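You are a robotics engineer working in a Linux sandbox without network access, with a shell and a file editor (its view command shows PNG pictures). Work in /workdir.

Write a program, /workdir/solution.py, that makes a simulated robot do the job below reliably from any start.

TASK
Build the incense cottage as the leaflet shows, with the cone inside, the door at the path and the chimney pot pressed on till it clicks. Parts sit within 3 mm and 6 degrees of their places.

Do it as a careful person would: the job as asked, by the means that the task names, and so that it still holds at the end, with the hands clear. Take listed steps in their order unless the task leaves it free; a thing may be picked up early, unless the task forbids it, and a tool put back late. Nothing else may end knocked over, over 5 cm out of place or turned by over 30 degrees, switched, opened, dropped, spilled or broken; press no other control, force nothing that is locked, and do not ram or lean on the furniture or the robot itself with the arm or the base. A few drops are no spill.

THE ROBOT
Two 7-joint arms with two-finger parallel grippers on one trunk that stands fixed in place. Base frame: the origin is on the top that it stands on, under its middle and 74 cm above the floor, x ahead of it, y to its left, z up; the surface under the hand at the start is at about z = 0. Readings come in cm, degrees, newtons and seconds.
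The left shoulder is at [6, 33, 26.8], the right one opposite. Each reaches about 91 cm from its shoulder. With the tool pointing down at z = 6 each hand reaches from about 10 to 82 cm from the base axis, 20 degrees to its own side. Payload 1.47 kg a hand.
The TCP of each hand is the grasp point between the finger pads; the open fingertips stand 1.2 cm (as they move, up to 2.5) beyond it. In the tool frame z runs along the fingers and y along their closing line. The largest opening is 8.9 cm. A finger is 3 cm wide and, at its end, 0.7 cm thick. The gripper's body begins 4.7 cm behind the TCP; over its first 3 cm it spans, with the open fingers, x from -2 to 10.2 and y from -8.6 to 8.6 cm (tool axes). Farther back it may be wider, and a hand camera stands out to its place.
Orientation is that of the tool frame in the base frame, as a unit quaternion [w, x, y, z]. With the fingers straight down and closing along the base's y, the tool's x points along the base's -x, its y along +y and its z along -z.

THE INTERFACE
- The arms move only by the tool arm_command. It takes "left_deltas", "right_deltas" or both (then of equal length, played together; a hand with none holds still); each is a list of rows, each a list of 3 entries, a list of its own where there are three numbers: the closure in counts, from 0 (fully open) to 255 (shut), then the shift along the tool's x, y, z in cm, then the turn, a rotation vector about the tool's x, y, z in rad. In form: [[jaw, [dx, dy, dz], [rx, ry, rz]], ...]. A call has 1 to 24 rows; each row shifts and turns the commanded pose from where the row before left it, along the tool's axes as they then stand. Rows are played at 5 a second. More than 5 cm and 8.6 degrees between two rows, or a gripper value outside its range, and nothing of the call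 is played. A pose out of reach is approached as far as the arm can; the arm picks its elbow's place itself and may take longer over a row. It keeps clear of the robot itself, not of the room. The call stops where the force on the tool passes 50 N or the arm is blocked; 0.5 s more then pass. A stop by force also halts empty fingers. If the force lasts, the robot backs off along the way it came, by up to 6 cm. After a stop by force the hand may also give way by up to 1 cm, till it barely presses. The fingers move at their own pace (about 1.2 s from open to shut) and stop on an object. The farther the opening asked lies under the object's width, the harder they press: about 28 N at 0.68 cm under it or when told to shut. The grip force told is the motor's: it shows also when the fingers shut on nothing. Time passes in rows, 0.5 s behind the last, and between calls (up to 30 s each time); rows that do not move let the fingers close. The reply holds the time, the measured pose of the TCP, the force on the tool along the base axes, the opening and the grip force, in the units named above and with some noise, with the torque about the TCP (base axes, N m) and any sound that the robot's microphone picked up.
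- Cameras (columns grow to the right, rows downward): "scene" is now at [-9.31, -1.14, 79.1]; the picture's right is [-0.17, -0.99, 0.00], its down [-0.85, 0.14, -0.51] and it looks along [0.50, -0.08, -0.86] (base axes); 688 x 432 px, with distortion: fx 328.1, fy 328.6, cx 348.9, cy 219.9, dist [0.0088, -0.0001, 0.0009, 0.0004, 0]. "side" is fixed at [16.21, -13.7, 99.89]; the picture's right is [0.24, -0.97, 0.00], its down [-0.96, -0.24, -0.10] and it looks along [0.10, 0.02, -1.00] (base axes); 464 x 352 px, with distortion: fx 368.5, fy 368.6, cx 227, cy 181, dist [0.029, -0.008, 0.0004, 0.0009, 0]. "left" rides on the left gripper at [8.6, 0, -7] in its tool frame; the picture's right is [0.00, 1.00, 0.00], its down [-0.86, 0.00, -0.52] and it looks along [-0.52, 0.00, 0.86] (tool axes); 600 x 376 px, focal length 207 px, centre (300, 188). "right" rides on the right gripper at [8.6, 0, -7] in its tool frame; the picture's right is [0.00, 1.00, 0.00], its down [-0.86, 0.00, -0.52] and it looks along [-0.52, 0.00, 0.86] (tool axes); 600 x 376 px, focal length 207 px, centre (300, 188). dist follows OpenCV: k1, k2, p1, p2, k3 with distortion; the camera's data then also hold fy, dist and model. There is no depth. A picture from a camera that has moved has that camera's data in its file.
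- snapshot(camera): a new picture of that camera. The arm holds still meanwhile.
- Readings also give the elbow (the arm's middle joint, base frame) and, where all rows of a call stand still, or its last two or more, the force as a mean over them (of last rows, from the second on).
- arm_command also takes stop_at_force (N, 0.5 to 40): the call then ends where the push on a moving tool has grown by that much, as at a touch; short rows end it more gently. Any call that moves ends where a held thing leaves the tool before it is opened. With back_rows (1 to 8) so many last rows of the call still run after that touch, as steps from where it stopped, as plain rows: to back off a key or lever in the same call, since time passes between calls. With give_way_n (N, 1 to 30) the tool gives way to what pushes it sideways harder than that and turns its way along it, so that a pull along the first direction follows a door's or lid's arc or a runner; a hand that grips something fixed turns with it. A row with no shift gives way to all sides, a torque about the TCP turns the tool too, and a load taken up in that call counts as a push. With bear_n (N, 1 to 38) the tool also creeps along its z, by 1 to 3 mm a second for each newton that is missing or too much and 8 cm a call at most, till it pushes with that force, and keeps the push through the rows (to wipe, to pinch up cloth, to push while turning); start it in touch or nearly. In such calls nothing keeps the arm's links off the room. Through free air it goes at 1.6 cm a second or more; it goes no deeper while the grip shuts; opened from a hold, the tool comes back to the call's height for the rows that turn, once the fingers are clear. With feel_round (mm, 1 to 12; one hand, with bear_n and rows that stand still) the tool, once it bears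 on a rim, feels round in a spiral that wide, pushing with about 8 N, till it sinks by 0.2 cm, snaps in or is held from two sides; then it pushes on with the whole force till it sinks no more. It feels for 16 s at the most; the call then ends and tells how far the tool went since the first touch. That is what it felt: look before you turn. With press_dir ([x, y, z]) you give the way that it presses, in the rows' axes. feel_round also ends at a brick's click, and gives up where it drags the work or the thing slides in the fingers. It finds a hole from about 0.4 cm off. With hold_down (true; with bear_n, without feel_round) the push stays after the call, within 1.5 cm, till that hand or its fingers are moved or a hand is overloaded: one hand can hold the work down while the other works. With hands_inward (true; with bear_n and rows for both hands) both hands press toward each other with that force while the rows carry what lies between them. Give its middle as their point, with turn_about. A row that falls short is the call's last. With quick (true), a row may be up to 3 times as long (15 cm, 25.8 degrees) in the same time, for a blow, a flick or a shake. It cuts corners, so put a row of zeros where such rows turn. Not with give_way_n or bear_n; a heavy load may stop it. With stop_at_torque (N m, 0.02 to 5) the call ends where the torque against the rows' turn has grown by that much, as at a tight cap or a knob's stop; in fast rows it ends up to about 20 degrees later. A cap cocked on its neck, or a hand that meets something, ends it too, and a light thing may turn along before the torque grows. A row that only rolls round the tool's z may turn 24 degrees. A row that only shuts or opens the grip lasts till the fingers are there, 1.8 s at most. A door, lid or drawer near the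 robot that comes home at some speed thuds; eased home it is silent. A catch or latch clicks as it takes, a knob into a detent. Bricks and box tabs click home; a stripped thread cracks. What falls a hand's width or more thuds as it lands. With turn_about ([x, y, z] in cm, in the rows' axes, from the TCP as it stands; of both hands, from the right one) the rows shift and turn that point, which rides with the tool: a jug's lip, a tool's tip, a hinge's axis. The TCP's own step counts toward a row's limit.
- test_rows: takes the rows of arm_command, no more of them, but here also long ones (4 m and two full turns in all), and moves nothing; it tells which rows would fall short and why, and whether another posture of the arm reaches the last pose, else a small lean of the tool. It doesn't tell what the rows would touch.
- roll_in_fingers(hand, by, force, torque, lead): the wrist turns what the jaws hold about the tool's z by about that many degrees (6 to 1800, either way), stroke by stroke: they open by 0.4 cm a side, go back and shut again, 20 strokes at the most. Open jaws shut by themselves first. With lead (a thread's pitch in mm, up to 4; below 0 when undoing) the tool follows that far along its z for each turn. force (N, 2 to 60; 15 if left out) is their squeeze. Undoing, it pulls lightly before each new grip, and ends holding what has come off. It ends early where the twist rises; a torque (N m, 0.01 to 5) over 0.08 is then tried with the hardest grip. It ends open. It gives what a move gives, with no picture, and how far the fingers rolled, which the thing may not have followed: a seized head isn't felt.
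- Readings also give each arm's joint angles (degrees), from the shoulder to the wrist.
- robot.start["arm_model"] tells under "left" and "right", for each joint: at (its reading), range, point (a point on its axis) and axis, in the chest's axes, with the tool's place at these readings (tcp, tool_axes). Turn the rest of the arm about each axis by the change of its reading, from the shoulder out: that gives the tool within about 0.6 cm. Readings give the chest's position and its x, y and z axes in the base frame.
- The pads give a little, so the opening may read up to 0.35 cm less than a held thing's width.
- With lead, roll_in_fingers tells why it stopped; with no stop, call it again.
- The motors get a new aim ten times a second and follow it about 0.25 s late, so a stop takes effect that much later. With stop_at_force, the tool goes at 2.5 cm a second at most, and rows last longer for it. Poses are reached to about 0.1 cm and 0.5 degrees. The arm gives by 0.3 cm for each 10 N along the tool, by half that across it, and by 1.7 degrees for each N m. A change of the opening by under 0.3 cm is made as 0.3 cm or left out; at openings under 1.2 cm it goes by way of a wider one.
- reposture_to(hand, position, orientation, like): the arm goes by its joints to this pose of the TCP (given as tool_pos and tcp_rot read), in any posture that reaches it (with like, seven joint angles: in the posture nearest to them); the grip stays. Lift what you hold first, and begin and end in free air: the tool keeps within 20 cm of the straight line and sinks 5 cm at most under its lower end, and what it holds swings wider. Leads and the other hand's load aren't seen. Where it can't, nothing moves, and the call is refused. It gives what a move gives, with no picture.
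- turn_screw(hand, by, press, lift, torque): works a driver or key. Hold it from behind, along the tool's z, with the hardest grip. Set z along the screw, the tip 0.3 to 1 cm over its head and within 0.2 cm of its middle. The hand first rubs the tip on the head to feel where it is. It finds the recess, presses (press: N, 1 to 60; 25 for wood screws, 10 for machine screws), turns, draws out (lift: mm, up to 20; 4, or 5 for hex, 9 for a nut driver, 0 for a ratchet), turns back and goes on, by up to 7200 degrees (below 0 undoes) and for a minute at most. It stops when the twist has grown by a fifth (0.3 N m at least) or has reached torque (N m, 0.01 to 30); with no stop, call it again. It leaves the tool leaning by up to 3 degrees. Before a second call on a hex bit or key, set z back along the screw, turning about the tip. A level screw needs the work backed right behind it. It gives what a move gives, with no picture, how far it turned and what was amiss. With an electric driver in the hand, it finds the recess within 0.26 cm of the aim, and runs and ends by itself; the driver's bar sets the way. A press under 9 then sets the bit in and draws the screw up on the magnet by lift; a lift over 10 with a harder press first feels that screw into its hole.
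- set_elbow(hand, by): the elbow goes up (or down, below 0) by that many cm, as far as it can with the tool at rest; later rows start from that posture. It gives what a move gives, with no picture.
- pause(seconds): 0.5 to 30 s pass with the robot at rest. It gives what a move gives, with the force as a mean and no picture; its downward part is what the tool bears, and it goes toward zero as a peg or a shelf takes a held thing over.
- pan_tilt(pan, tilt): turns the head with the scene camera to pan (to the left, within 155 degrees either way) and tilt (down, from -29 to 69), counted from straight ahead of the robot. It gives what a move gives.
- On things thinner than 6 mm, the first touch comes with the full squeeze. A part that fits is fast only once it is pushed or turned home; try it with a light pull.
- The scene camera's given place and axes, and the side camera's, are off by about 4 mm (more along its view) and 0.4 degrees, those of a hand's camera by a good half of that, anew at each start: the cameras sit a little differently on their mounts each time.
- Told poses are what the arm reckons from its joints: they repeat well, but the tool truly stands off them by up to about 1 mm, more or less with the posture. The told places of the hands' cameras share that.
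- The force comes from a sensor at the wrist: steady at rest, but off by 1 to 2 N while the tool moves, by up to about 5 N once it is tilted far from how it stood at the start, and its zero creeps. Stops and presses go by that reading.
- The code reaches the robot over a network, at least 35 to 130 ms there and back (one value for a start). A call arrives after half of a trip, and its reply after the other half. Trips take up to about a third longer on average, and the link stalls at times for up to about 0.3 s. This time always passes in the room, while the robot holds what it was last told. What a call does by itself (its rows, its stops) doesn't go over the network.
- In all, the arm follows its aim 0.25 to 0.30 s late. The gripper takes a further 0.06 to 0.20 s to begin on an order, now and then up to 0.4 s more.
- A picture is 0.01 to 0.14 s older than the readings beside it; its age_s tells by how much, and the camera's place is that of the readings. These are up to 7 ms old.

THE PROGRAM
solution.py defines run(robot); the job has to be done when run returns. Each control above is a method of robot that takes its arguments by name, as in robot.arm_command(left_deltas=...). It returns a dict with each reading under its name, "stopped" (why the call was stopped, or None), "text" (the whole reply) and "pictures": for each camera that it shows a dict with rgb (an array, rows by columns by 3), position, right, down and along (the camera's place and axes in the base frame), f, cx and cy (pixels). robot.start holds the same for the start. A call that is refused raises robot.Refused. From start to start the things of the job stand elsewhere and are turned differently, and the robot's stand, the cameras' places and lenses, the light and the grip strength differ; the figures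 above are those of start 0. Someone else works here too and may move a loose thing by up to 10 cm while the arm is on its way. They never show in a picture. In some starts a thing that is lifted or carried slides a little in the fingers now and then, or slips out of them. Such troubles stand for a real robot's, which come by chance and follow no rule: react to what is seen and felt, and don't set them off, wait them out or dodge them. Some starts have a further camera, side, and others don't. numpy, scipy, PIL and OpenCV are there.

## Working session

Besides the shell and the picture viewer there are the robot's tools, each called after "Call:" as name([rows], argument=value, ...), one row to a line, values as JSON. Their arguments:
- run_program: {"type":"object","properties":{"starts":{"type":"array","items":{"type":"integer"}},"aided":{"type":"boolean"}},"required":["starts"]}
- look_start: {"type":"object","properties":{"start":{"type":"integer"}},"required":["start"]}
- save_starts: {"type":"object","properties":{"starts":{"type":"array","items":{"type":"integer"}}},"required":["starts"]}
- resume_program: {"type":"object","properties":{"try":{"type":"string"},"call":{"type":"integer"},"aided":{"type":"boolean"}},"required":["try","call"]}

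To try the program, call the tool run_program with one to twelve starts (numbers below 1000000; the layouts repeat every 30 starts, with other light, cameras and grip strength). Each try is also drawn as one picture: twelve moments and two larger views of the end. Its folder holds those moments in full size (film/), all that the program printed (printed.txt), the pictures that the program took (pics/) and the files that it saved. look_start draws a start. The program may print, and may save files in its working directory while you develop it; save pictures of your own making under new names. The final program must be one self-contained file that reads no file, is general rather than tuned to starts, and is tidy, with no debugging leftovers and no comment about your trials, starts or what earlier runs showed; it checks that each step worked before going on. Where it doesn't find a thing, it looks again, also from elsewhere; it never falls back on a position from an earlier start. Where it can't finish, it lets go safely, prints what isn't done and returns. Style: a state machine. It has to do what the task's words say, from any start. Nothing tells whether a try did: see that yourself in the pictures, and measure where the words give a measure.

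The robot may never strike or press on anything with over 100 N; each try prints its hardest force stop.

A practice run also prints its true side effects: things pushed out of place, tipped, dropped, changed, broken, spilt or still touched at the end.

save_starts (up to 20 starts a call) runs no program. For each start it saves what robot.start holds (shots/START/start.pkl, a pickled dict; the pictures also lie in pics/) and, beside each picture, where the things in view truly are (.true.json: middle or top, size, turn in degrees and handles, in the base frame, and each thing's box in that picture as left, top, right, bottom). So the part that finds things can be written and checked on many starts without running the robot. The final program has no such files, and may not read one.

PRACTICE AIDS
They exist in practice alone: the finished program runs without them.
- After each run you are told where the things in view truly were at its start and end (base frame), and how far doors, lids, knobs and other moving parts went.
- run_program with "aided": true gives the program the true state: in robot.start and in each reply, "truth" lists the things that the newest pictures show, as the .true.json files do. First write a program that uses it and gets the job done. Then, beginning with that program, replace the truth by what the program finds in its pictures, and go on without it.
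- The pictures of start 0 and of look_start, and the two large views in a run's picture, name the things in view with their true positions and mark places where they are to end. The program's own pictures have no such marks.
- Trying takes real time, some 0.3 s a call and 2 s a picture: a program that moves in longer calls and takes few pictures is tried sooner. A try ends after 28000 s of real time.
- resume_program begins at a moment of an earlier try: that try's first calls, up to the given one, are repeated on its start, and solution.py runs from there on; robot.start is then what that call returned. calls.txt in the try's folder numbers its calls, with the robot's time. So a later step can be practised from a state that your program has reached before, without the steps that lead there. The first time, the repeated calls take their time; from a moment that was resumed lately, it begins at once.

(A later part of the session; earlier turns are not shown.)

```bash
cd /workdir && ls && wc -l src/*.py dev/footer.py && cat src/a_geom.py src/b_kit.py
```

```text
build.sh
dev
pics
runs
shots
solution.py
src
src_v1
start0
tab.py
tab.txt
view
  194 src/a_geom.py
   98 src/b_kit.py
  333 src/c_vision.py
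  152 src/d_motion.py
  224 src/e_bench.py
  159 src/f_plan.py
  421 src/g_task.py
   75 dev/footer.py
 1656 total
import collections
import functools
import itertools
import re

import cv2
import numpy as np
from scipy.spatial import ConvexHull
from scipy.spatial.transform import Rotation

# ------------------------------------------------------------------ geometry
# Lengths are in cm, angles in degrees; a pose is a 4 x 4 matrix.

X, Y, Z = np.eye(3)


def pose(place=(0, 0, 0), turn=None):
    out = np.eye(4)
    out[:3, 3] = place
    if turn is not None:
        out[:3, :3] = turn
    return out


def rot(axis, degrees):
    return Rotation.from_rotvec(np.asarray(axis, float) * np.radians(degrees)).as_matrix()


def flat(x, y, z, yaw):
    return pose((x, y, z), rot(Z, yaw))


def shifted(at, by):
    return pose(at[:3, 3] + by, at[:3, :3])


def inverse(at):
    return pose(-at[:3, :3].T @ at[:3, 3], at[:3, :3].T)


def carry(at, points):
    return np.asarray(points, float) @ at[:3, :3].T + at[:3, 3]


def rotvec(turn):
    return Rotation.from_matrix(turn).as_rotvec()


def twist(six):
    """The pose of a shift (cm) and a rotation vector (rad)."""
    return pose(six[:3], Rotation.from_rotvec(six[3:]).as_matrix())


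def yaw_of(at):
    return np.degrees(np.arctan2(at[1, 0], at[0, 0]))


def wrap(angle, period=360.0):
    return (angle + period / 2) % period - period / 2


def norm(v, axis=-1):
    return np.linalg.norm(v, axis=axis)


def unit(v):
    v = np.asarray(v, float)
    return v / np.maximum(norm(v), 1e-9)[..., None]


def between(a, b):
    """The angle between two directions."""
    return np.degrees(np.arccos(np.clip(unit(a) @ unit(b), -1, 1)))


def turn_onto(a, b):
    """The least turn that takes one direction to another."""
    return rot(unit(np.cross(a, b)), between(a, b))


def first(entry):
    return entry[0]


def apart(a, b):
    """Distance and angle between two poses."""
    return norm(a[:3, 3] - b[:3, 3]), np.degrees(norm(rotvec(a[:3, :3].T @ b[:3, :3])))


class Solid:
    """A convex body: its corners, its bounding planes and its edges."""

    def __init__(self, corners):
        self.corners = np.array(corners, float)
        hull = ConvexHull(self.corners)
        self.planes = np.unique(hull.equations.round(5) + 0.0, axis=0)
        self.facets = self.corners[hull.simplices]
        self.edges = []
        for i, (facet, others) in enumerate(zip(hull.simplices, hull.neighbors)):
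            for k, j in enumerate(others):
                n1, n2 = hull.equations[[i, j], :3]
                if i < j and n1 @ n2 < 0.9999:
                    self.edges.append((*self.corners[np.delete(facet, k)], n1, n2))

    def depth(self, points):
        """Signed distance of the points from the surface (never too large), negative inside."""
        return (points @ self.planes[:, :3].T + self.planes[:, 3]).max(axis=-1)

    def scatter(self, step):
        """Points strewn over the surface, about a step apart."""
        a, b, c = self.facets.transpose(1, 0, 2)
        area = norm(np.cross(b - a, c - a)) / 2
        random = np.random.default_rng(0)
        picks = random.choice(len(area), int(area.sum() / step ** 2) + 1, p=area / area.sum())
        return (self.facets[picks] * random.dirichlet((1, 1, 1), len(picks))[..., None]).sum(axis=1)

    def hides(self, eye, points, slack=0.03):
        """Whether the solid stands between the eye and each point."""
        start = self.planes[:, :3] @ eye + self.planes[:, 3] + slack
        rate = (points - eye) @ self.planes[:, :3].T
        cut = -start / np.where(np.abs(rate) < 1e-9, 1e-9, rate)
        enter = np.where(rate < -1e-9, cut, 0).max(axis=1)
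        leave = np.where(rate >= -1e-9, cut, 1).min(axis=1)
        return np.maximum(enter, 0) < np.minimum(leave, 1)


def box(x0, x1, y0, y1, z0, z1):
    return Solid(list(itertools.product((x0, x1), (y0, y1), (z0, z1))))


def plate(outline, thickness):
    """A convex outline in x and z, thick along y."""
    return Solid([(x, y, z) for x, z in outline for y in (-thickness / 2, thickness / 2)])


def circle(radius, z, x=0.0, y=0.0, sides=24):
    angles = np.arange(sides) * 2 * np.pi / sides
    return [(x + radius * np.cos(a), y + radius * np.sin(a), z) for a in angles]


def turned(*profile):
    """A round body from (radius, z) pairs."""
    return Solid([p for radius, z in profile for p in circle(radius, z)])


def oblong(x, y, length, width, z):
    return [(x + a * length / 2, y + b * width / 2, z) for a, b in ((-1, -1), (1, -1), (1, 1), (-1, 1))]


def thin_out(points, count):
    return points[np.linspace(0, len(points) - 1, min(count, len(points))).astype(int)]


class Shape:
    """A thing's model: convex solids, and marks (outlines drawn on a face, with that face's normal).

    It is kept as points along its edges, for fitting, and points on its faces, for finding.
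    """

    def __init__(self, colour, solids, marks=(), step=0.25):
        self.colour, self.solids = colour, solids
        self.corners = np.vstack([s.corners for s in solids])
        self.middle = (self.corners.min(axis=0) + self.corners.max(axis=0)) / 2
        self.radius = norm(self.corners - self.middle).max()
        lines = [edge for solid in solids for edge in solid.edges]
        for outline, normal in marks:
            ring = np.array(outline, float)
            lines += [(a, b, normal, normal) for a, b in zip(ring, np.roll(ring, -1, axis=0))]
        rows = []
        for a, b, n1, n2 in lines:
            count = max(1, round(norm(b - a) / step))
            rows += [(a + (b - a) * (k + 0.5) / count, unit(b - a), n1, n2) for k in range(count)]
        point, along, n1, n2 = np.array(rows).transpose(1, 0, 2)
        side = unit(n1 - n2) * 0.02
        bare = (self.depth(point + 0.01 * n1 - side) > 0) & (self.depth(point + 0.01 * n2 + side) > 0)
        bare &= (self.depth(point + 0.01 * n1 + side) > 0) & (self.depth(point + 0.01 * n2 - side) > 0)
        self.point, self.along, self.n1, self.n2 = point[bare], along[bare], n1[bare], n2[bare]
        bend = (self.n1 * self.n2).sum(axis=1)
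        self.is_mark = bend > 0.99995
        self.is_sharp = (bend < 0.85) | self.is_mark
        self.skin = np.vstack([self.point[~self.is_mark]] + [s.scatter(2 * step) for s in solids])
        self.skin = self.skin[self.depth(self.skin) > -0.01]

    def depth(self, points):
        return np.min([s.depth(points) for s in self.solids], axis=0)

    def hides(self, at, eye, points):
        """Whether the shape stands between the eye and each point."""
        back = inverse(at)
        eye, points = carry(back, eye), carry(back, points)
        near = norm(np.cross(unit(points - eye), self.middle - eye)) < self.radius
        if near.any():
            near[near] = np.any([s.hides(eye, points[near]) for s in self.solids], axis=0)
        return near


# ------------------------------------------------------------------- the kit
# Walls and firs lie in their x-z plane, with z = 0 at the shoulder above the tab.

THICK, TAB, WALL_HEIGHT = 0.9, 0.85, 6.6
BASE_TOP, RACK_TOP = 2.4, 2.0
HOUSE = (-3.2, 1.4)


def tab(width):
    return box(-width / 2, width / 2, -THICK / 2, THICK / 2, -TAB, 0)


def wall(width, tab_width, openings):
    marks = [([(x0, side * THICK / 2, z0), (x1, side * THICK / 2, z0), (x1, side * THICK / 2, z1),
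               (x0, side * THICK / 2, z1)], side * Y) for x0, x1, z0, z1 in openings for side in (-1, 1)]
    return Shape("pale", [box(-width / 2, width / 2, -THICK / 2, THICK / 2, 0, WALL_HEIGHT), tab(tab_width)], marks)


def panes(middle):
    return [(middle + a, middle + b, z0, z1)
            for a, b in ((-1.15, -0.2), (0.2, 1.15)) for z0, z1 in ((2.5, 3.6), (4.0, 5.1))]


def fir(half, height, tab_width):
    tiers = [plate([(s * w, z * height / 3) for w, z in ((low * half, k), (high * half, k + 1)) for s in (-1, 1)], THICK)
             for k, (low, high) in enumerate(((1.0, 0.55), (0.79, 0.37), (0.56, 0.1)))]
    return Shape("green", tiers + [tab(tab_width)], step=0.2)


def base_shape():
    outline = [(a * x, b * y) for a in (-1, 1) for b in (-1, 1) for x, y in ((9.7, 7.5), (10.5, 6.7))]
    x, y = HOUSE
    slots = [(x, y + 3.55, 5.7, 1), (x, y - 3.55, 5.7, 1), (x + 4.75, y, 1, 4.1), (x - 4.75, y, 1, 4.1),
             (6.8, 4.0, 2.3, 1), (7.6, -2.5, 1.5, 1)]
    stones = [(-3.2, -3.7, 2, 0.9), (-2.9, -5.0, 2, 0.9), (-3.3, -6.3, 2, 0.9)]
    marks = [oblong(*slot, BASE_TOP) for slot in slots + stones] + [circle(1.46, BASE_TOP, x, y)]
    return Shape("pale", [Solid([(a, b, z) for a, b in outline for z in (0, BASE_TOP)])],
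                 [(mark, Z) for mark in marks], step=0.35)


def rack_shape(slots):
    return Shape(None, [box(-5, 5, -8, 8, 0, RACK_TOP)],
                 [(oblong(0, y, length, 1, RACK_TOP), Z) for y, length in slots], step=0.4)


def roof_shape():
    gable = [(x, s * y, z) for x in (-5.7, 5.7) for s in (-1, 1) for y, z in ((4.6, 0.6), (4.6, 1.0), (0, 3.85))]
    return Shape("red", [Solid(gable), box(-4.2, 4.2, -3.0, 3.0, 0, 0.6), box(-1.3, 1.3, -1.3, 1.3, 2.9, 6.4),
                         turned((0.78, 6.4), (0.78, 7.0), (0.58, 7.2))])


BASE = base_shape()
CUP = Shape("gold", [turned((1.38, 0), (1.38, 2.17))], [(circle(0.95, 2.18), Z)])
CONE = Shape("purple", [turned((0.8, 0), (0.8, 0.5), (0.3, 3.4))], step=0.15)
POT = Shape("orange", [turned((1.1, 0), (1.1, 2.15)), turned((1.2, 2.15), (1.2, 2.47))], [(circle(0.8, 2.5), Z)])
ROOF = roof_shape()
WINDOWS, DOOR = panes(-2.05) + panes(2.05), [(-1.2, 1.2, 0.3, 4.85), (-3.35, -2.05, 3.1, 4.8), (2.05, 3.35, 3.1, 4.8)]
WINDOW_WALL, DOOR_WALL, END_WALL = wall(8.4, 5.6, WINDOWS), wall(8.4, 5.6, DOOR), wall(8.0, 4.0, panes(0))
OPENINGS = {WINDOW_WALL: WINDOWS, DOOR_WALL: DOOR, END_WALL: panes(0)}
TALL_FIR = fir(2.3, 8.8, 2.2)
SHORT_FIR = fir(1.8, 5.8, 1.4)
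TABS = {WINDOW_WALL: 5.6, DOOR_WALL: 5.6, END_WALL: 4.0, TALL_FIR: 2.2, SHORT_FIR: 1.4}
RACK_SLOTS = ((-5.2, 5.7), (0, 5.7), (5.2, 2.3)), ((-5.2, 4.1), (0, 4.1), (5.2, 1.5))
RACKS = {rack_shape(slots): slots for slots in RACK_SLOTS}

# ----------------------------------------------------------------- the hands

FULL_OPENING = 8.9


def tip_reach(opening):
    """How far beyond the TCP the fingertips stand: the fingers swing on links of 5.5 cm."""
    return np.sqrt(5.5 ** 2 - (opening / 2 - 0.9) ** 2) - 3.0


@functools.lru_cache(maxsize=None)
def hand_shape(millimetres, camera):
    """Fingers, links and housing in the tool frame, with or without the camera on its bracket."""
    tip, half = tip_reach(millimetres / 10), millimetres / 20
    solids = [Solid([(a * x, b * y, z) for a in (-1, 1) for b in (-1, 1)
                     for x, y, z in ((2.7, 5.2, -6.3), (3.9, 5.6, -13.0), (4.3, 4.3, -29.0))])]
    for side in (-1, 1):
        for width, outline in (
                (1.55, [(half, tip), (half + 0.7, tip), (half + 0.7, tip - 4.3), (half, tip - 4.3)]),
                (0.9, [(half, tip - 0.9), (half + 1.25, tip - 0.9), (half + 1.25, tip - 4.3), (half, tip - 4.3)]),
                (1.5, [(half + 0.2, tip - 4.1), (half + 1.6, tip - 3.9), (half + 3.6, tip - 5.7),
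                       (half + 3.9, tip - 6.6), (5.2, -9.6), (1.2, -7.4)])):
            solids.append(Solid([(x, side * y, z) for x in (-width, width) for y, z in outline]))
    if camera:
        solids += [box(7.0, 10.8, -2.2, 2.2, -10.0, -6.0), box(3.0, 9.0, -1.0, 1.0, -14.0, -8.0),
                   box(-6.5, -3.5, -1.5, 1.5, -14.0, -9.0)]
    return Shape(None, solids, step=0.5)


def hand(opening, camera=True):
    return hand_shape(int(round(np.clip(opening, 0, FULL_OPENING) * 10)), camera)
```

```bash
cd /workdir && cat src/g_task.py
```

```text
# ------------------------------------------------------------------- the job

HIGH = 33.0
SEATED = 0.3

# How a held part may be off, along the pads, across them and upward.
FIRM = (0.003, 0.1, 0.003, 0.001, 0.001, 0.01)
SLID = (0.003, 0.1, 0.5, 0.001, 0.001, 0.01)
SWUNG = (0.5, 0.1, 0.5, 0.003, 0.15, 0.01)

# Where a part is tried next when it meets a rim, along its length and across it.
OFFSETS = [(0, 0), (0.15, 0), (-0.15, 0), (0, 0.15), (0, -0.15), (0.32, 0), (-0.32, 0), (0.5, 0), (-0.5, 0)]


def raised(at, by):
    return shifted(at, by * Z)


class Builder:
    """The state machine. Each state is a method that does one step, checks it, and gives the next state."""

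    def __init__(self, robot):
        self.link = Link(robot)
        self.arms = [Arm(self.link, "right"), Arm(self.link, "left")]
        self.bench = Bench()
        self.planner = Planner(self.bench)
        self.pictures = []
        self.part = self.grasp = self.seat = self.spin = self.in_hand = None
        self.holding = self.clicked = False
        self.tries = collections.Counter()

    def run(self):
        state = self.make_room
        while state:
            state = state()

    # ---- helpers

    def again(self, step, limit):
        """Count a try of this step for the present part; gives whether it is still allowed."""
        self.tries[self.part, step] += 1
        return self.tries[self.part, step] <= limit

    def way_to(self, goal):
        load = (self.part, self.in_hand) if self.holding else None
        return self.planner.way(self.arm, self.arm.aim, goal, self.arm.opening, load)

    def travel(self, goal):
        """Gives whether the hand got there."""
        stopped = self.arm.follow(self.way_to(goal), settle=True)
        distance, angle = apart(self.arm.tool, goal)
        if stopped or distance > 0.6 or angle > 3:
            log("TRAVEL FAILED", stopped, distance, angle)
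            self.arm.aim = self.arm.tool
            return False
        return True

    def park(self, arm):
        start, goal = at_height(arm.aim, max(HIGH, arm.aim[2, 3])), pose((34, 50 * arm.side, HIGH))
        goal[:3, :3] = pointing_down(180 + 30 * arm.side)
        arm.follow([start] + arm.arc(start, goal))

    def views_round(self, point, height, rolls=(50, 135, 220, 305)):
        """Tool poses for a look down at a point, from several sides."""
        x, y, _ = point - self.arm.shoulder
        turns = [pointing_down(np.degrees(np.arctan2(y, x)) + roll)
                 for roll in sorted(rolls, reverse=self.arm.polar(self.arm.aim)[3] > 180)]
        views = [at_height(pose(point - 3 * turn[:, 0], turn), height) for turn in turns]
        return [self.planner.lifted_clear(view, self.arm.opening) for view in views]

    @staticmethod
    def high_views():
        return [pose((x, y, HIGH), pointing_down(yaw)) for x, y, yaw in
                ((40, -12, 180), (36, -38, 150), (34, 8, 220), (34, -22, 100), (34, -2, 270))]

    def look_from(self, views):
        """Pictures from those of the views that the arm can take up."""
        for view in views:
            if self.arm.reaches(thin_way(self.way_to(view))) and self.travel(view):
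                yield self.arm.look()

    def rise(self, at):
        """How far over its grasp the fingers are clear of the part at this pose."""
        tips = carry(at @ self.grasp.tool, hand(self.grasp.opening, False).corners)[:, 2].min()
        return carry(at, self.part.shape.corners)[:, 2].max() - tips + 2.5

    def measure(self, pictures):
        """Fit the part anew. Gives how far it is from where it was thought, or None if it is not there."""
        part, before = self.part, self.part.at
        if not self.bench.refit(part, pictures):
            return None
        if part.period == ROUND:
            part.at = pose(part.at[:3, 3], turn_onto(before[:3, 2], part.at[:3, 2]) @ before[:3, :3])
        return apart(before, part.at)[0]

    def still_holds(self):
        self.holding = self.arm.opening > self.grasp.width - 0.55
        return self.holding

    def place(self):
        """The tool's pose with the held part in its seat."""
        return self.seat.at @ self.spin @ self.in_hand

    def pad_axes(self):
        """Axes along the pads, across them, and upward."""
        across = unit(self.arm.tool[:3, 1] * (1, 1, 0))
        return np.column_stack([np.cross(across, Z), across, Z])

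    def over_seat(self, picture):
        """The evidence for the part being in or just over its seat, its pose, and how far it is from the seat."""
        goal = self.seat.at @ self.spin
        score, at = judge([picture], self.part.shape, [raised(goal, z) for z in (0, 0.4, 0.85)],
                          self.bench.known(self.part), (0.1, 0.1, 0.5, 1e-4, 1e-4, 0.03))
        log("over seat", round(score, 2), (self.pad_axes().T @ (at[:3, 3] - goal[:3, 3])).round(2))
        return score, at, apart(at, goal)[0]

    # ---- states: getting to know the bench

    def make_room(self):
        """Lift both hands, and put the idle one aside."""
        for arm in self.arms:
            arm.follow([at_height(arm.aim, max(HIGH, arm.aim[2, 3]))])
        self.park(self.arms[1])
        return self.find_base

    def find_base(self):
        """Look down on the bench, from one place after another, till the base shows."""
        base = self.bench.base
        for picture in self.look_from(self.high_views()):
            self.bench.move(base, None)
            self.bench.find(base, [picture])
            if base.at is not None:
                return self.calibrate
        return self.give_up("the base was not found")

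    def calibrate(self):
        """Look at the base from four sides, to learn how the working hand's camera sits."""
        arm, base = self.arm, self.bench.base
        pictures = list(self.look_from(self.views_round(base.at[:3, 3], 17)))
        others = self.bench.known(base)
        if len(pictures) > 2:
            at = calibrate(arm.camera, pictures, base.at, others)
            score = min(evidence([picture], BASE, at, others) or 0 for picture in pictures)
            log("calibrated", arm.name, arm.camera.correction.round(3), arm.camera.grey.round(), round(score, 2))
            if score > FOUND:
                self.bench.move(base, at)
                self.pictures = pictures
                return self.survey
        arm.camera = Camera()
        return self.find_base if self.again("calibrate", 3) else self.give_up("the camera could not be calibrated")

    def survey(self):
        """Look over the bench and bring what is known up to date; look from more places while a thing is missing."""
        bench, pictures, held = self.bench, self.pictures, self.part if self.holding else None
        last_seen = self.arm.tool[:3, 3]
        if held:
            held.at = None
        else:
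            self.arm.follow([at_height(self.arm.aim, max(22, self.arm.aim[2, 3]))])
            self.arm.set_opening(FULL_OPENING)
        for views in (self.high_views()[:3], self.high_views()[3:], self.views_round(last_seen, 22)):
            pictures += self.look_from(views)
            if not pictures:
                continue
            if bench.leaflet_foot is None:
                bench.find_leaflet(pictures)
            bench.update(pictures, held)
            for part in bench.parts:
                if part.at is None and part is not held and bench.base.at is not None and self.part:
                    bench.find_fallen(part, pictures)
            if all(thing.at is not None or thing is held for thing in [bench.base, *bench.parts]):
                break
        self.pictures = []
        if bench.base.at is None:
            return self.give_up("the base was not found")
        return self.carry if held else self.choose

    # ---- states: fetching a part

    def choose(self):
        """Take up the next part in the leaflet's order."""
        self.part = next((part for part in self.bench.parts if not part.placed), None)
        if self.part is None:
            return self.inspect
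        if not self.again("choose", 10):
            return self.give_up(f"the {self.part.name} could not be put in place")
        if self.part.at is None:
            return self.survey if self.again("survey", 2) else self.give_up(f"the {self.part.name} was not found")
        return self.plan if self.part.upright else self.examine

    def examine(self):
        """Look at a part that has fallen from close by, to learn just how it lies."""
        part = self.part
        middle = carry(part.at, part.shape.middle)
        pictures = list(self.look_from(self.views_round(middle, middle[2] + 12)))
        guesses = [part.at @ flip for flip in part.flips()]
        score, at = judge(pictures, part.shape, guesses if pictures else [], self.bench.known(part), ANYHOW)
        log("examined", round(score, 2), at is not None and (at[:3, 3].round(2), between(at[:3, 2], Z)))
        part.at, self.pictures = at if score > FOUND else None, pictures
        return self.survey if part.at is None else self.plan

    def plan(self):
        """Choose a hand, a grasp and a seat such that the arm reaches both where the part is and where it goes."""
        part = self.part
        for cost, arm, self.grasp, self.seat, self.spin in self.planner.choices(self.arms, self.arm, part):
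            pick, place = part.at @ self.grasp.tool, self.seat.at @ self.spin @ self.grasp.tool
            over, load = raised(pick, self.rise(part.at)), (part, self.grasp.tool)
            there = self.planner.way(arm, arm.aim, over, self.grasp.opening)
            back = self.planner.way(arm, over, raised(place, self.seat.clear), self.grasp.width, load, False)
            ok = arm.reaches(thin_way(there) + [pick] + thin_way(back) + [place])
            log("option", arm.name, round(cost, 1), self.seat.host.name, "tilts", round(between(pick[:3, 2], -Z)), round(between(place[:3, 2], -Z)), "rolls", arm.polar(pick)[3].round(), arm.polar(place)[3].round(), ok)
            if ok:
                return self.approach if arm is self.arm else functools.partial(self.change_hands, arm)
        return self.give_up(f"no hand reaches the {part.name}")

    def change_hands(self, arm):
        self.park(self.arm)
        self.arm, self.pictures = arm, []
        return self.approach if arm.camera.calibrated else self.calibrate

    def approach(self):
        """Hover over the part and measure it from there."""
        part, arm = self.part, self.arm
        if not self.travel(raised(part.at @ self.grasp.tool, max(7, self.rise(part.at)))):
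            return self.choose
        arm.set_opening(self.grasp.opening)
        self.pictures = ([] if part.upright else self.pictures) + [arm.look()]
        moved = self.measure(self.pictures)
        if moved is None:
            part.at, self.pictures = None, []
            return self.survey
        return self.take if moved < 0.6 else self.choose

    def take(self):
        """Go down round the part, measure it once more, grip it and lift it."""
        part, arm = self.part, self.arm
        pick = part.at @ self.grasp.tool
        over = raised(pick, self.rise(part.at))
        arm.follow([at_height(pick, arm.aim[2, 3]), raised(over, -1.5)], step=1.5)
        stopped = arm.follow([pick], step=0.4, settle=True, stop_at_force=6)
        moved = None if stopped else self.measure(self.pictures + [arm.look()])
        self.pictures = []
        if moved is not None and moved < 0.5:
            pick = part.at @ self.grasp.tool
            if apart(pick, arm.tool)[0] > 0.12:
                arm.follow([pick], step=0.2, settle=True, stop_at_force=6)
            self.in_hand = inverse(part.at) @ arm.tool
            arm.set_opening(0)
            log("gripped", arm.opening, arm.reading("ft_force"), (inverse(self.in_hand) @ self.grasp.tool)[:3, 3].round(3))
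            if -0.45 < arm.opening - self.grasp.width < 0.25:
                self.holding = True
                self.tries[part, "insert"] = 0
                arm.follow([raised(arm.aim, 1.5)], step=0.5)
                return self.carry
            arm.set_opening(self.grasp.opening)
        log("TAKE FAILED", stopped, moved)
        arm.follow([over])
        return self.survey

    def carry(self):
        """Bring the part to just over its seat."""
        if not self.still_holds():
            return self.lost
        arrived = self.seat.host.at is not None and self.travel(raised(self.place(), self.seat.clear))
        if not self.still_holds():
            return self.lost
        if arrived:
            return self.align
        return self.survey if self.again("carry", 3) else self.give_up(f"the {self.part.name} could not be brought over")

    def lost(self):
        """The part has slipped out: let it come to rest, then look for it."""
        log("LOST", self.part.name, self.arm.tool[:3, 3])
        self.part.at = None
        self.link.call("pause", seconds=2)
        return self.survey

    # ---- states: fitting a part

    def align(self):
        """Measure the seat, and how the part sits in the fingers."""
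        part, bench = self.part, self.bench
        picture = self.arm.look()
        part.at = picture.tool @ inverse(self.in_hand)
        hosts = [bench.base, self.seat.host] if self.seat is part.seat else [self.seat.host]
        if not all(host is bench.table or bench.refit(host, [picture]) for host in dict.fromkeys(hosts)):
            return self.survey if self.again("align", 3) else self.give_up(f"the seat of the {part.name} is not seen")
        axes = self.pad_axes()
        slides = [raised(part.at, -z) for z in (0, 0.35, 0.7, 1.1)]
        fits = [judge([picture], part.shape, guesses, (), sigma, axes)
                for guesses, sigma in (([part.at], FIRM), (slides, SLID), (slides, SWUNG))]
        for score, held in fits:
            log("in hand", round(score, 2), (axes.T @ (carry(held, part.shape.middle) - carry(part.at, part.shape.middle))).round(2),
                np.degrees(axes.T @ rotvec(held[:3, :3] @ part.at[:3, :3].T)).round(1))
        doubts = (0, 0.04, 0 if self.grasp.righting else 0.15)
        held = max(((score - doubt, at) for (score, at), doubt in zip(fits, doubts)), key=first)[1]
        self.in_hand = inverse(held) @ picture.tool
        return self.insert

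    def insert(self):
        """Lower the part till it touches, and feel whether it went in."""
        part, arm, seat = self.part, self.arm, self.seat
        place = shifted(self.place(), seat.at[:3, :3] @ (*OFFSETS[self.tries[part, "insert"]], 0))
        beside = shifted(place, seat.at[:3, :3] @ seat.aside)
        self.link.heard.clear()
        arm.follow([raised(beside, seat.clear)], step=1, settle=True)
        stopped = (arm.follow([raised(beside, 1.6), raised(place, 1.6)], step=0.25, stop_at_force=4)
                   or arm.follow([raised(place, -0.7)], step=0.16, stop_at_force=8))
        short = arm.tool[2, 3] - place[2, 3]
        log("insert", bool(stopped), "short", round(short, 2), (self.pad_axes().T @ (arm.tool[:3, 3] - place[:3, 3])).round(2), self.link.heard)
        if not self.still_holds():
            return self.lost
        if abs(short) < SEATED or seat.host is self.bench.table:
            return self.release
        return self.settle if short < 2 else self.retry

    def settle(self):
        """The part stopped high: it has slid in the fingers, or is caught. Let a plate find its way in, and look."""
        arm = self.arm
        loosen = self.part.shape in TABS and not self.grasp.righting
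        if loosen:
            arm.set_opening(self.grasp.width + 0.4)
        score, at, distance = self.over_seat(arm.look())
        if score > STILL_THERE and distance < SEATED:
            return self.release
        if loosen:
            arm.set_opening(0)
        return self.retry

    def retry(self):
        """Lift the part off, to try a little aside."""
        self.arm.follow([at_height(self.arm.aim, self.place()[2, 3] + self.seat.clear)], step=1, settle=True)
        if not self.still_holds():
            return self.lost
        return self.align if self.again("insert", len(OFFSETS) - 1) else self.give_up(f"the {self.part.name} does not go in")

    def release(self):
        """Let go, draw back, and see that the part stands in its seat."""
        part, arm, seat = self.part, self.arm, self.seat
        arm.set_opening(self.grasp.opening)
        self.holding, part.at = False, seat.at @ self.spin
        arm.follow([raised(arm.aim, self.rise(part.at))], step=1.5, settle=True)
        picture = arm.look()
        if seat is not part.seat:
            return self.choose if self.bench.refit(part, [picture]) else self.survey
        self.bench.refit(self.bench.base, [picture])
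        score, part.at, distance = self.over_seat(picture)
        if score < STILL_THERE:
            part.at = None
        elif distance < SEATED:
            part.placed, part.at = True, seat.at
            if part.shape is POT and "snap" not in self.link.heard:
                return self.press
        return self.choose

    def press(self):
        """Press the pot on with the shut fingertips, harder and harder, till it clicks."""
        part, arm = self.part, self.arm
        top = pose(carry(part.at, (POT.corners[:, 2].max() + tip_reach(0)) * Z), pointing_down(yaw_and_lean(arm.aim)[0]))
        arm.follow([raised(top, 2.5)])
        arm.set_opening(0)
        arm.follow([raised(top, 0.7)], step=1, settle=True)
        self.link.heard.clear()
        idle = arm.force
        arm.follow([raised(top, -0.5)], step=0.12, stop_at_force=3)
        touch = arm.tool
        while not self.link.heard and (arm.force - idle)[2] < 40 and arm.aim[2, 3] > top[2, 3] - 3.5:
            drift = (arm.tool - touch)[:3, 3] * (1, 1, 0)
            stopped = arm.follow([shifted(arm.aim, -0.2 * Z - 0.7 * drift)], step=0.1)
            log("press", (arm.tool - top)[:3, 3].round(2), arm.force - idle, self.link.heard)
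            if stopped:
                break
        clicked = "snap" in self.link.heard
        arm.follow([at_height(top, arm.aim[2, 3] + 1.5), raised(top, 3)], step=0.5, settle=True)
        if clicked:
            return self.choose
        return self.press if self.again("press", 2) else self.give_up("the chimney pot did not click")

    # ---- states: the end

    def inspect(self):
        """Look at the cottage from two sides; a part that is not in its place is fitted anew."""
        bench = self.bench
        self.arm.follow([at_height(self.arm.aim, 24)])
        self.arm.set_opening(FULL_OPENING)
        pictures = list(self.look_from(self.views_round(bench.base.at[:3, 3], 24, (90, 180, 270))))
        if not pictures or not bench.refit(bench.base, pictures):
            return self.survey if self.again("inspect", 2) else self.give_up("the cottage could not be looked over")
        for part in bench.parts[2:]:
            seen = bench.refit(part, pictures)
            if seen is False or apart(part.at, part.seat.at)[0] > SEATED:
                log("INSPECT", part.name, seen)
                part.placed = False
                bench.move(part, part.at if seen else None)
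        return self.finish if all(part.placed for part in bench.parts) else self.choose

    def give_up(self, why):
        """Set down what is held, and say what is left undone."""
        arm = self.arm
        if self.holding:
            self.part.at = arm.tool @ inverse(self.in_hand)
            for seat in self.planner.free_places(self.part, pose(turn=self.part.at[:3, :3]))[:10]:
                over = raised(seat.at @ self.in_hand, self.part.shape.radius + 1)
                if arm.reaches(thin_way(self.way_to(over))) and self.travel(over):
                    break
            arm.follow([at_height(arm.aim, 0)], step=0.4, stop_at_force=5)
            arm.set_opening(self.grasp.opening)
        left = [part.name for part in self.bench.parts if not part.placed]
        print(f"Not done: {why}." + (f" Not in place: {', '.join(left)}." if left else ""))
        return self.finish

    def finish(self):
        self.arm.follow([at_height(self.arm.aim, max(HIGH, self.arm.aim[2, 3]))])
        return None


def run(robot):
    Builder(robot).run()
```

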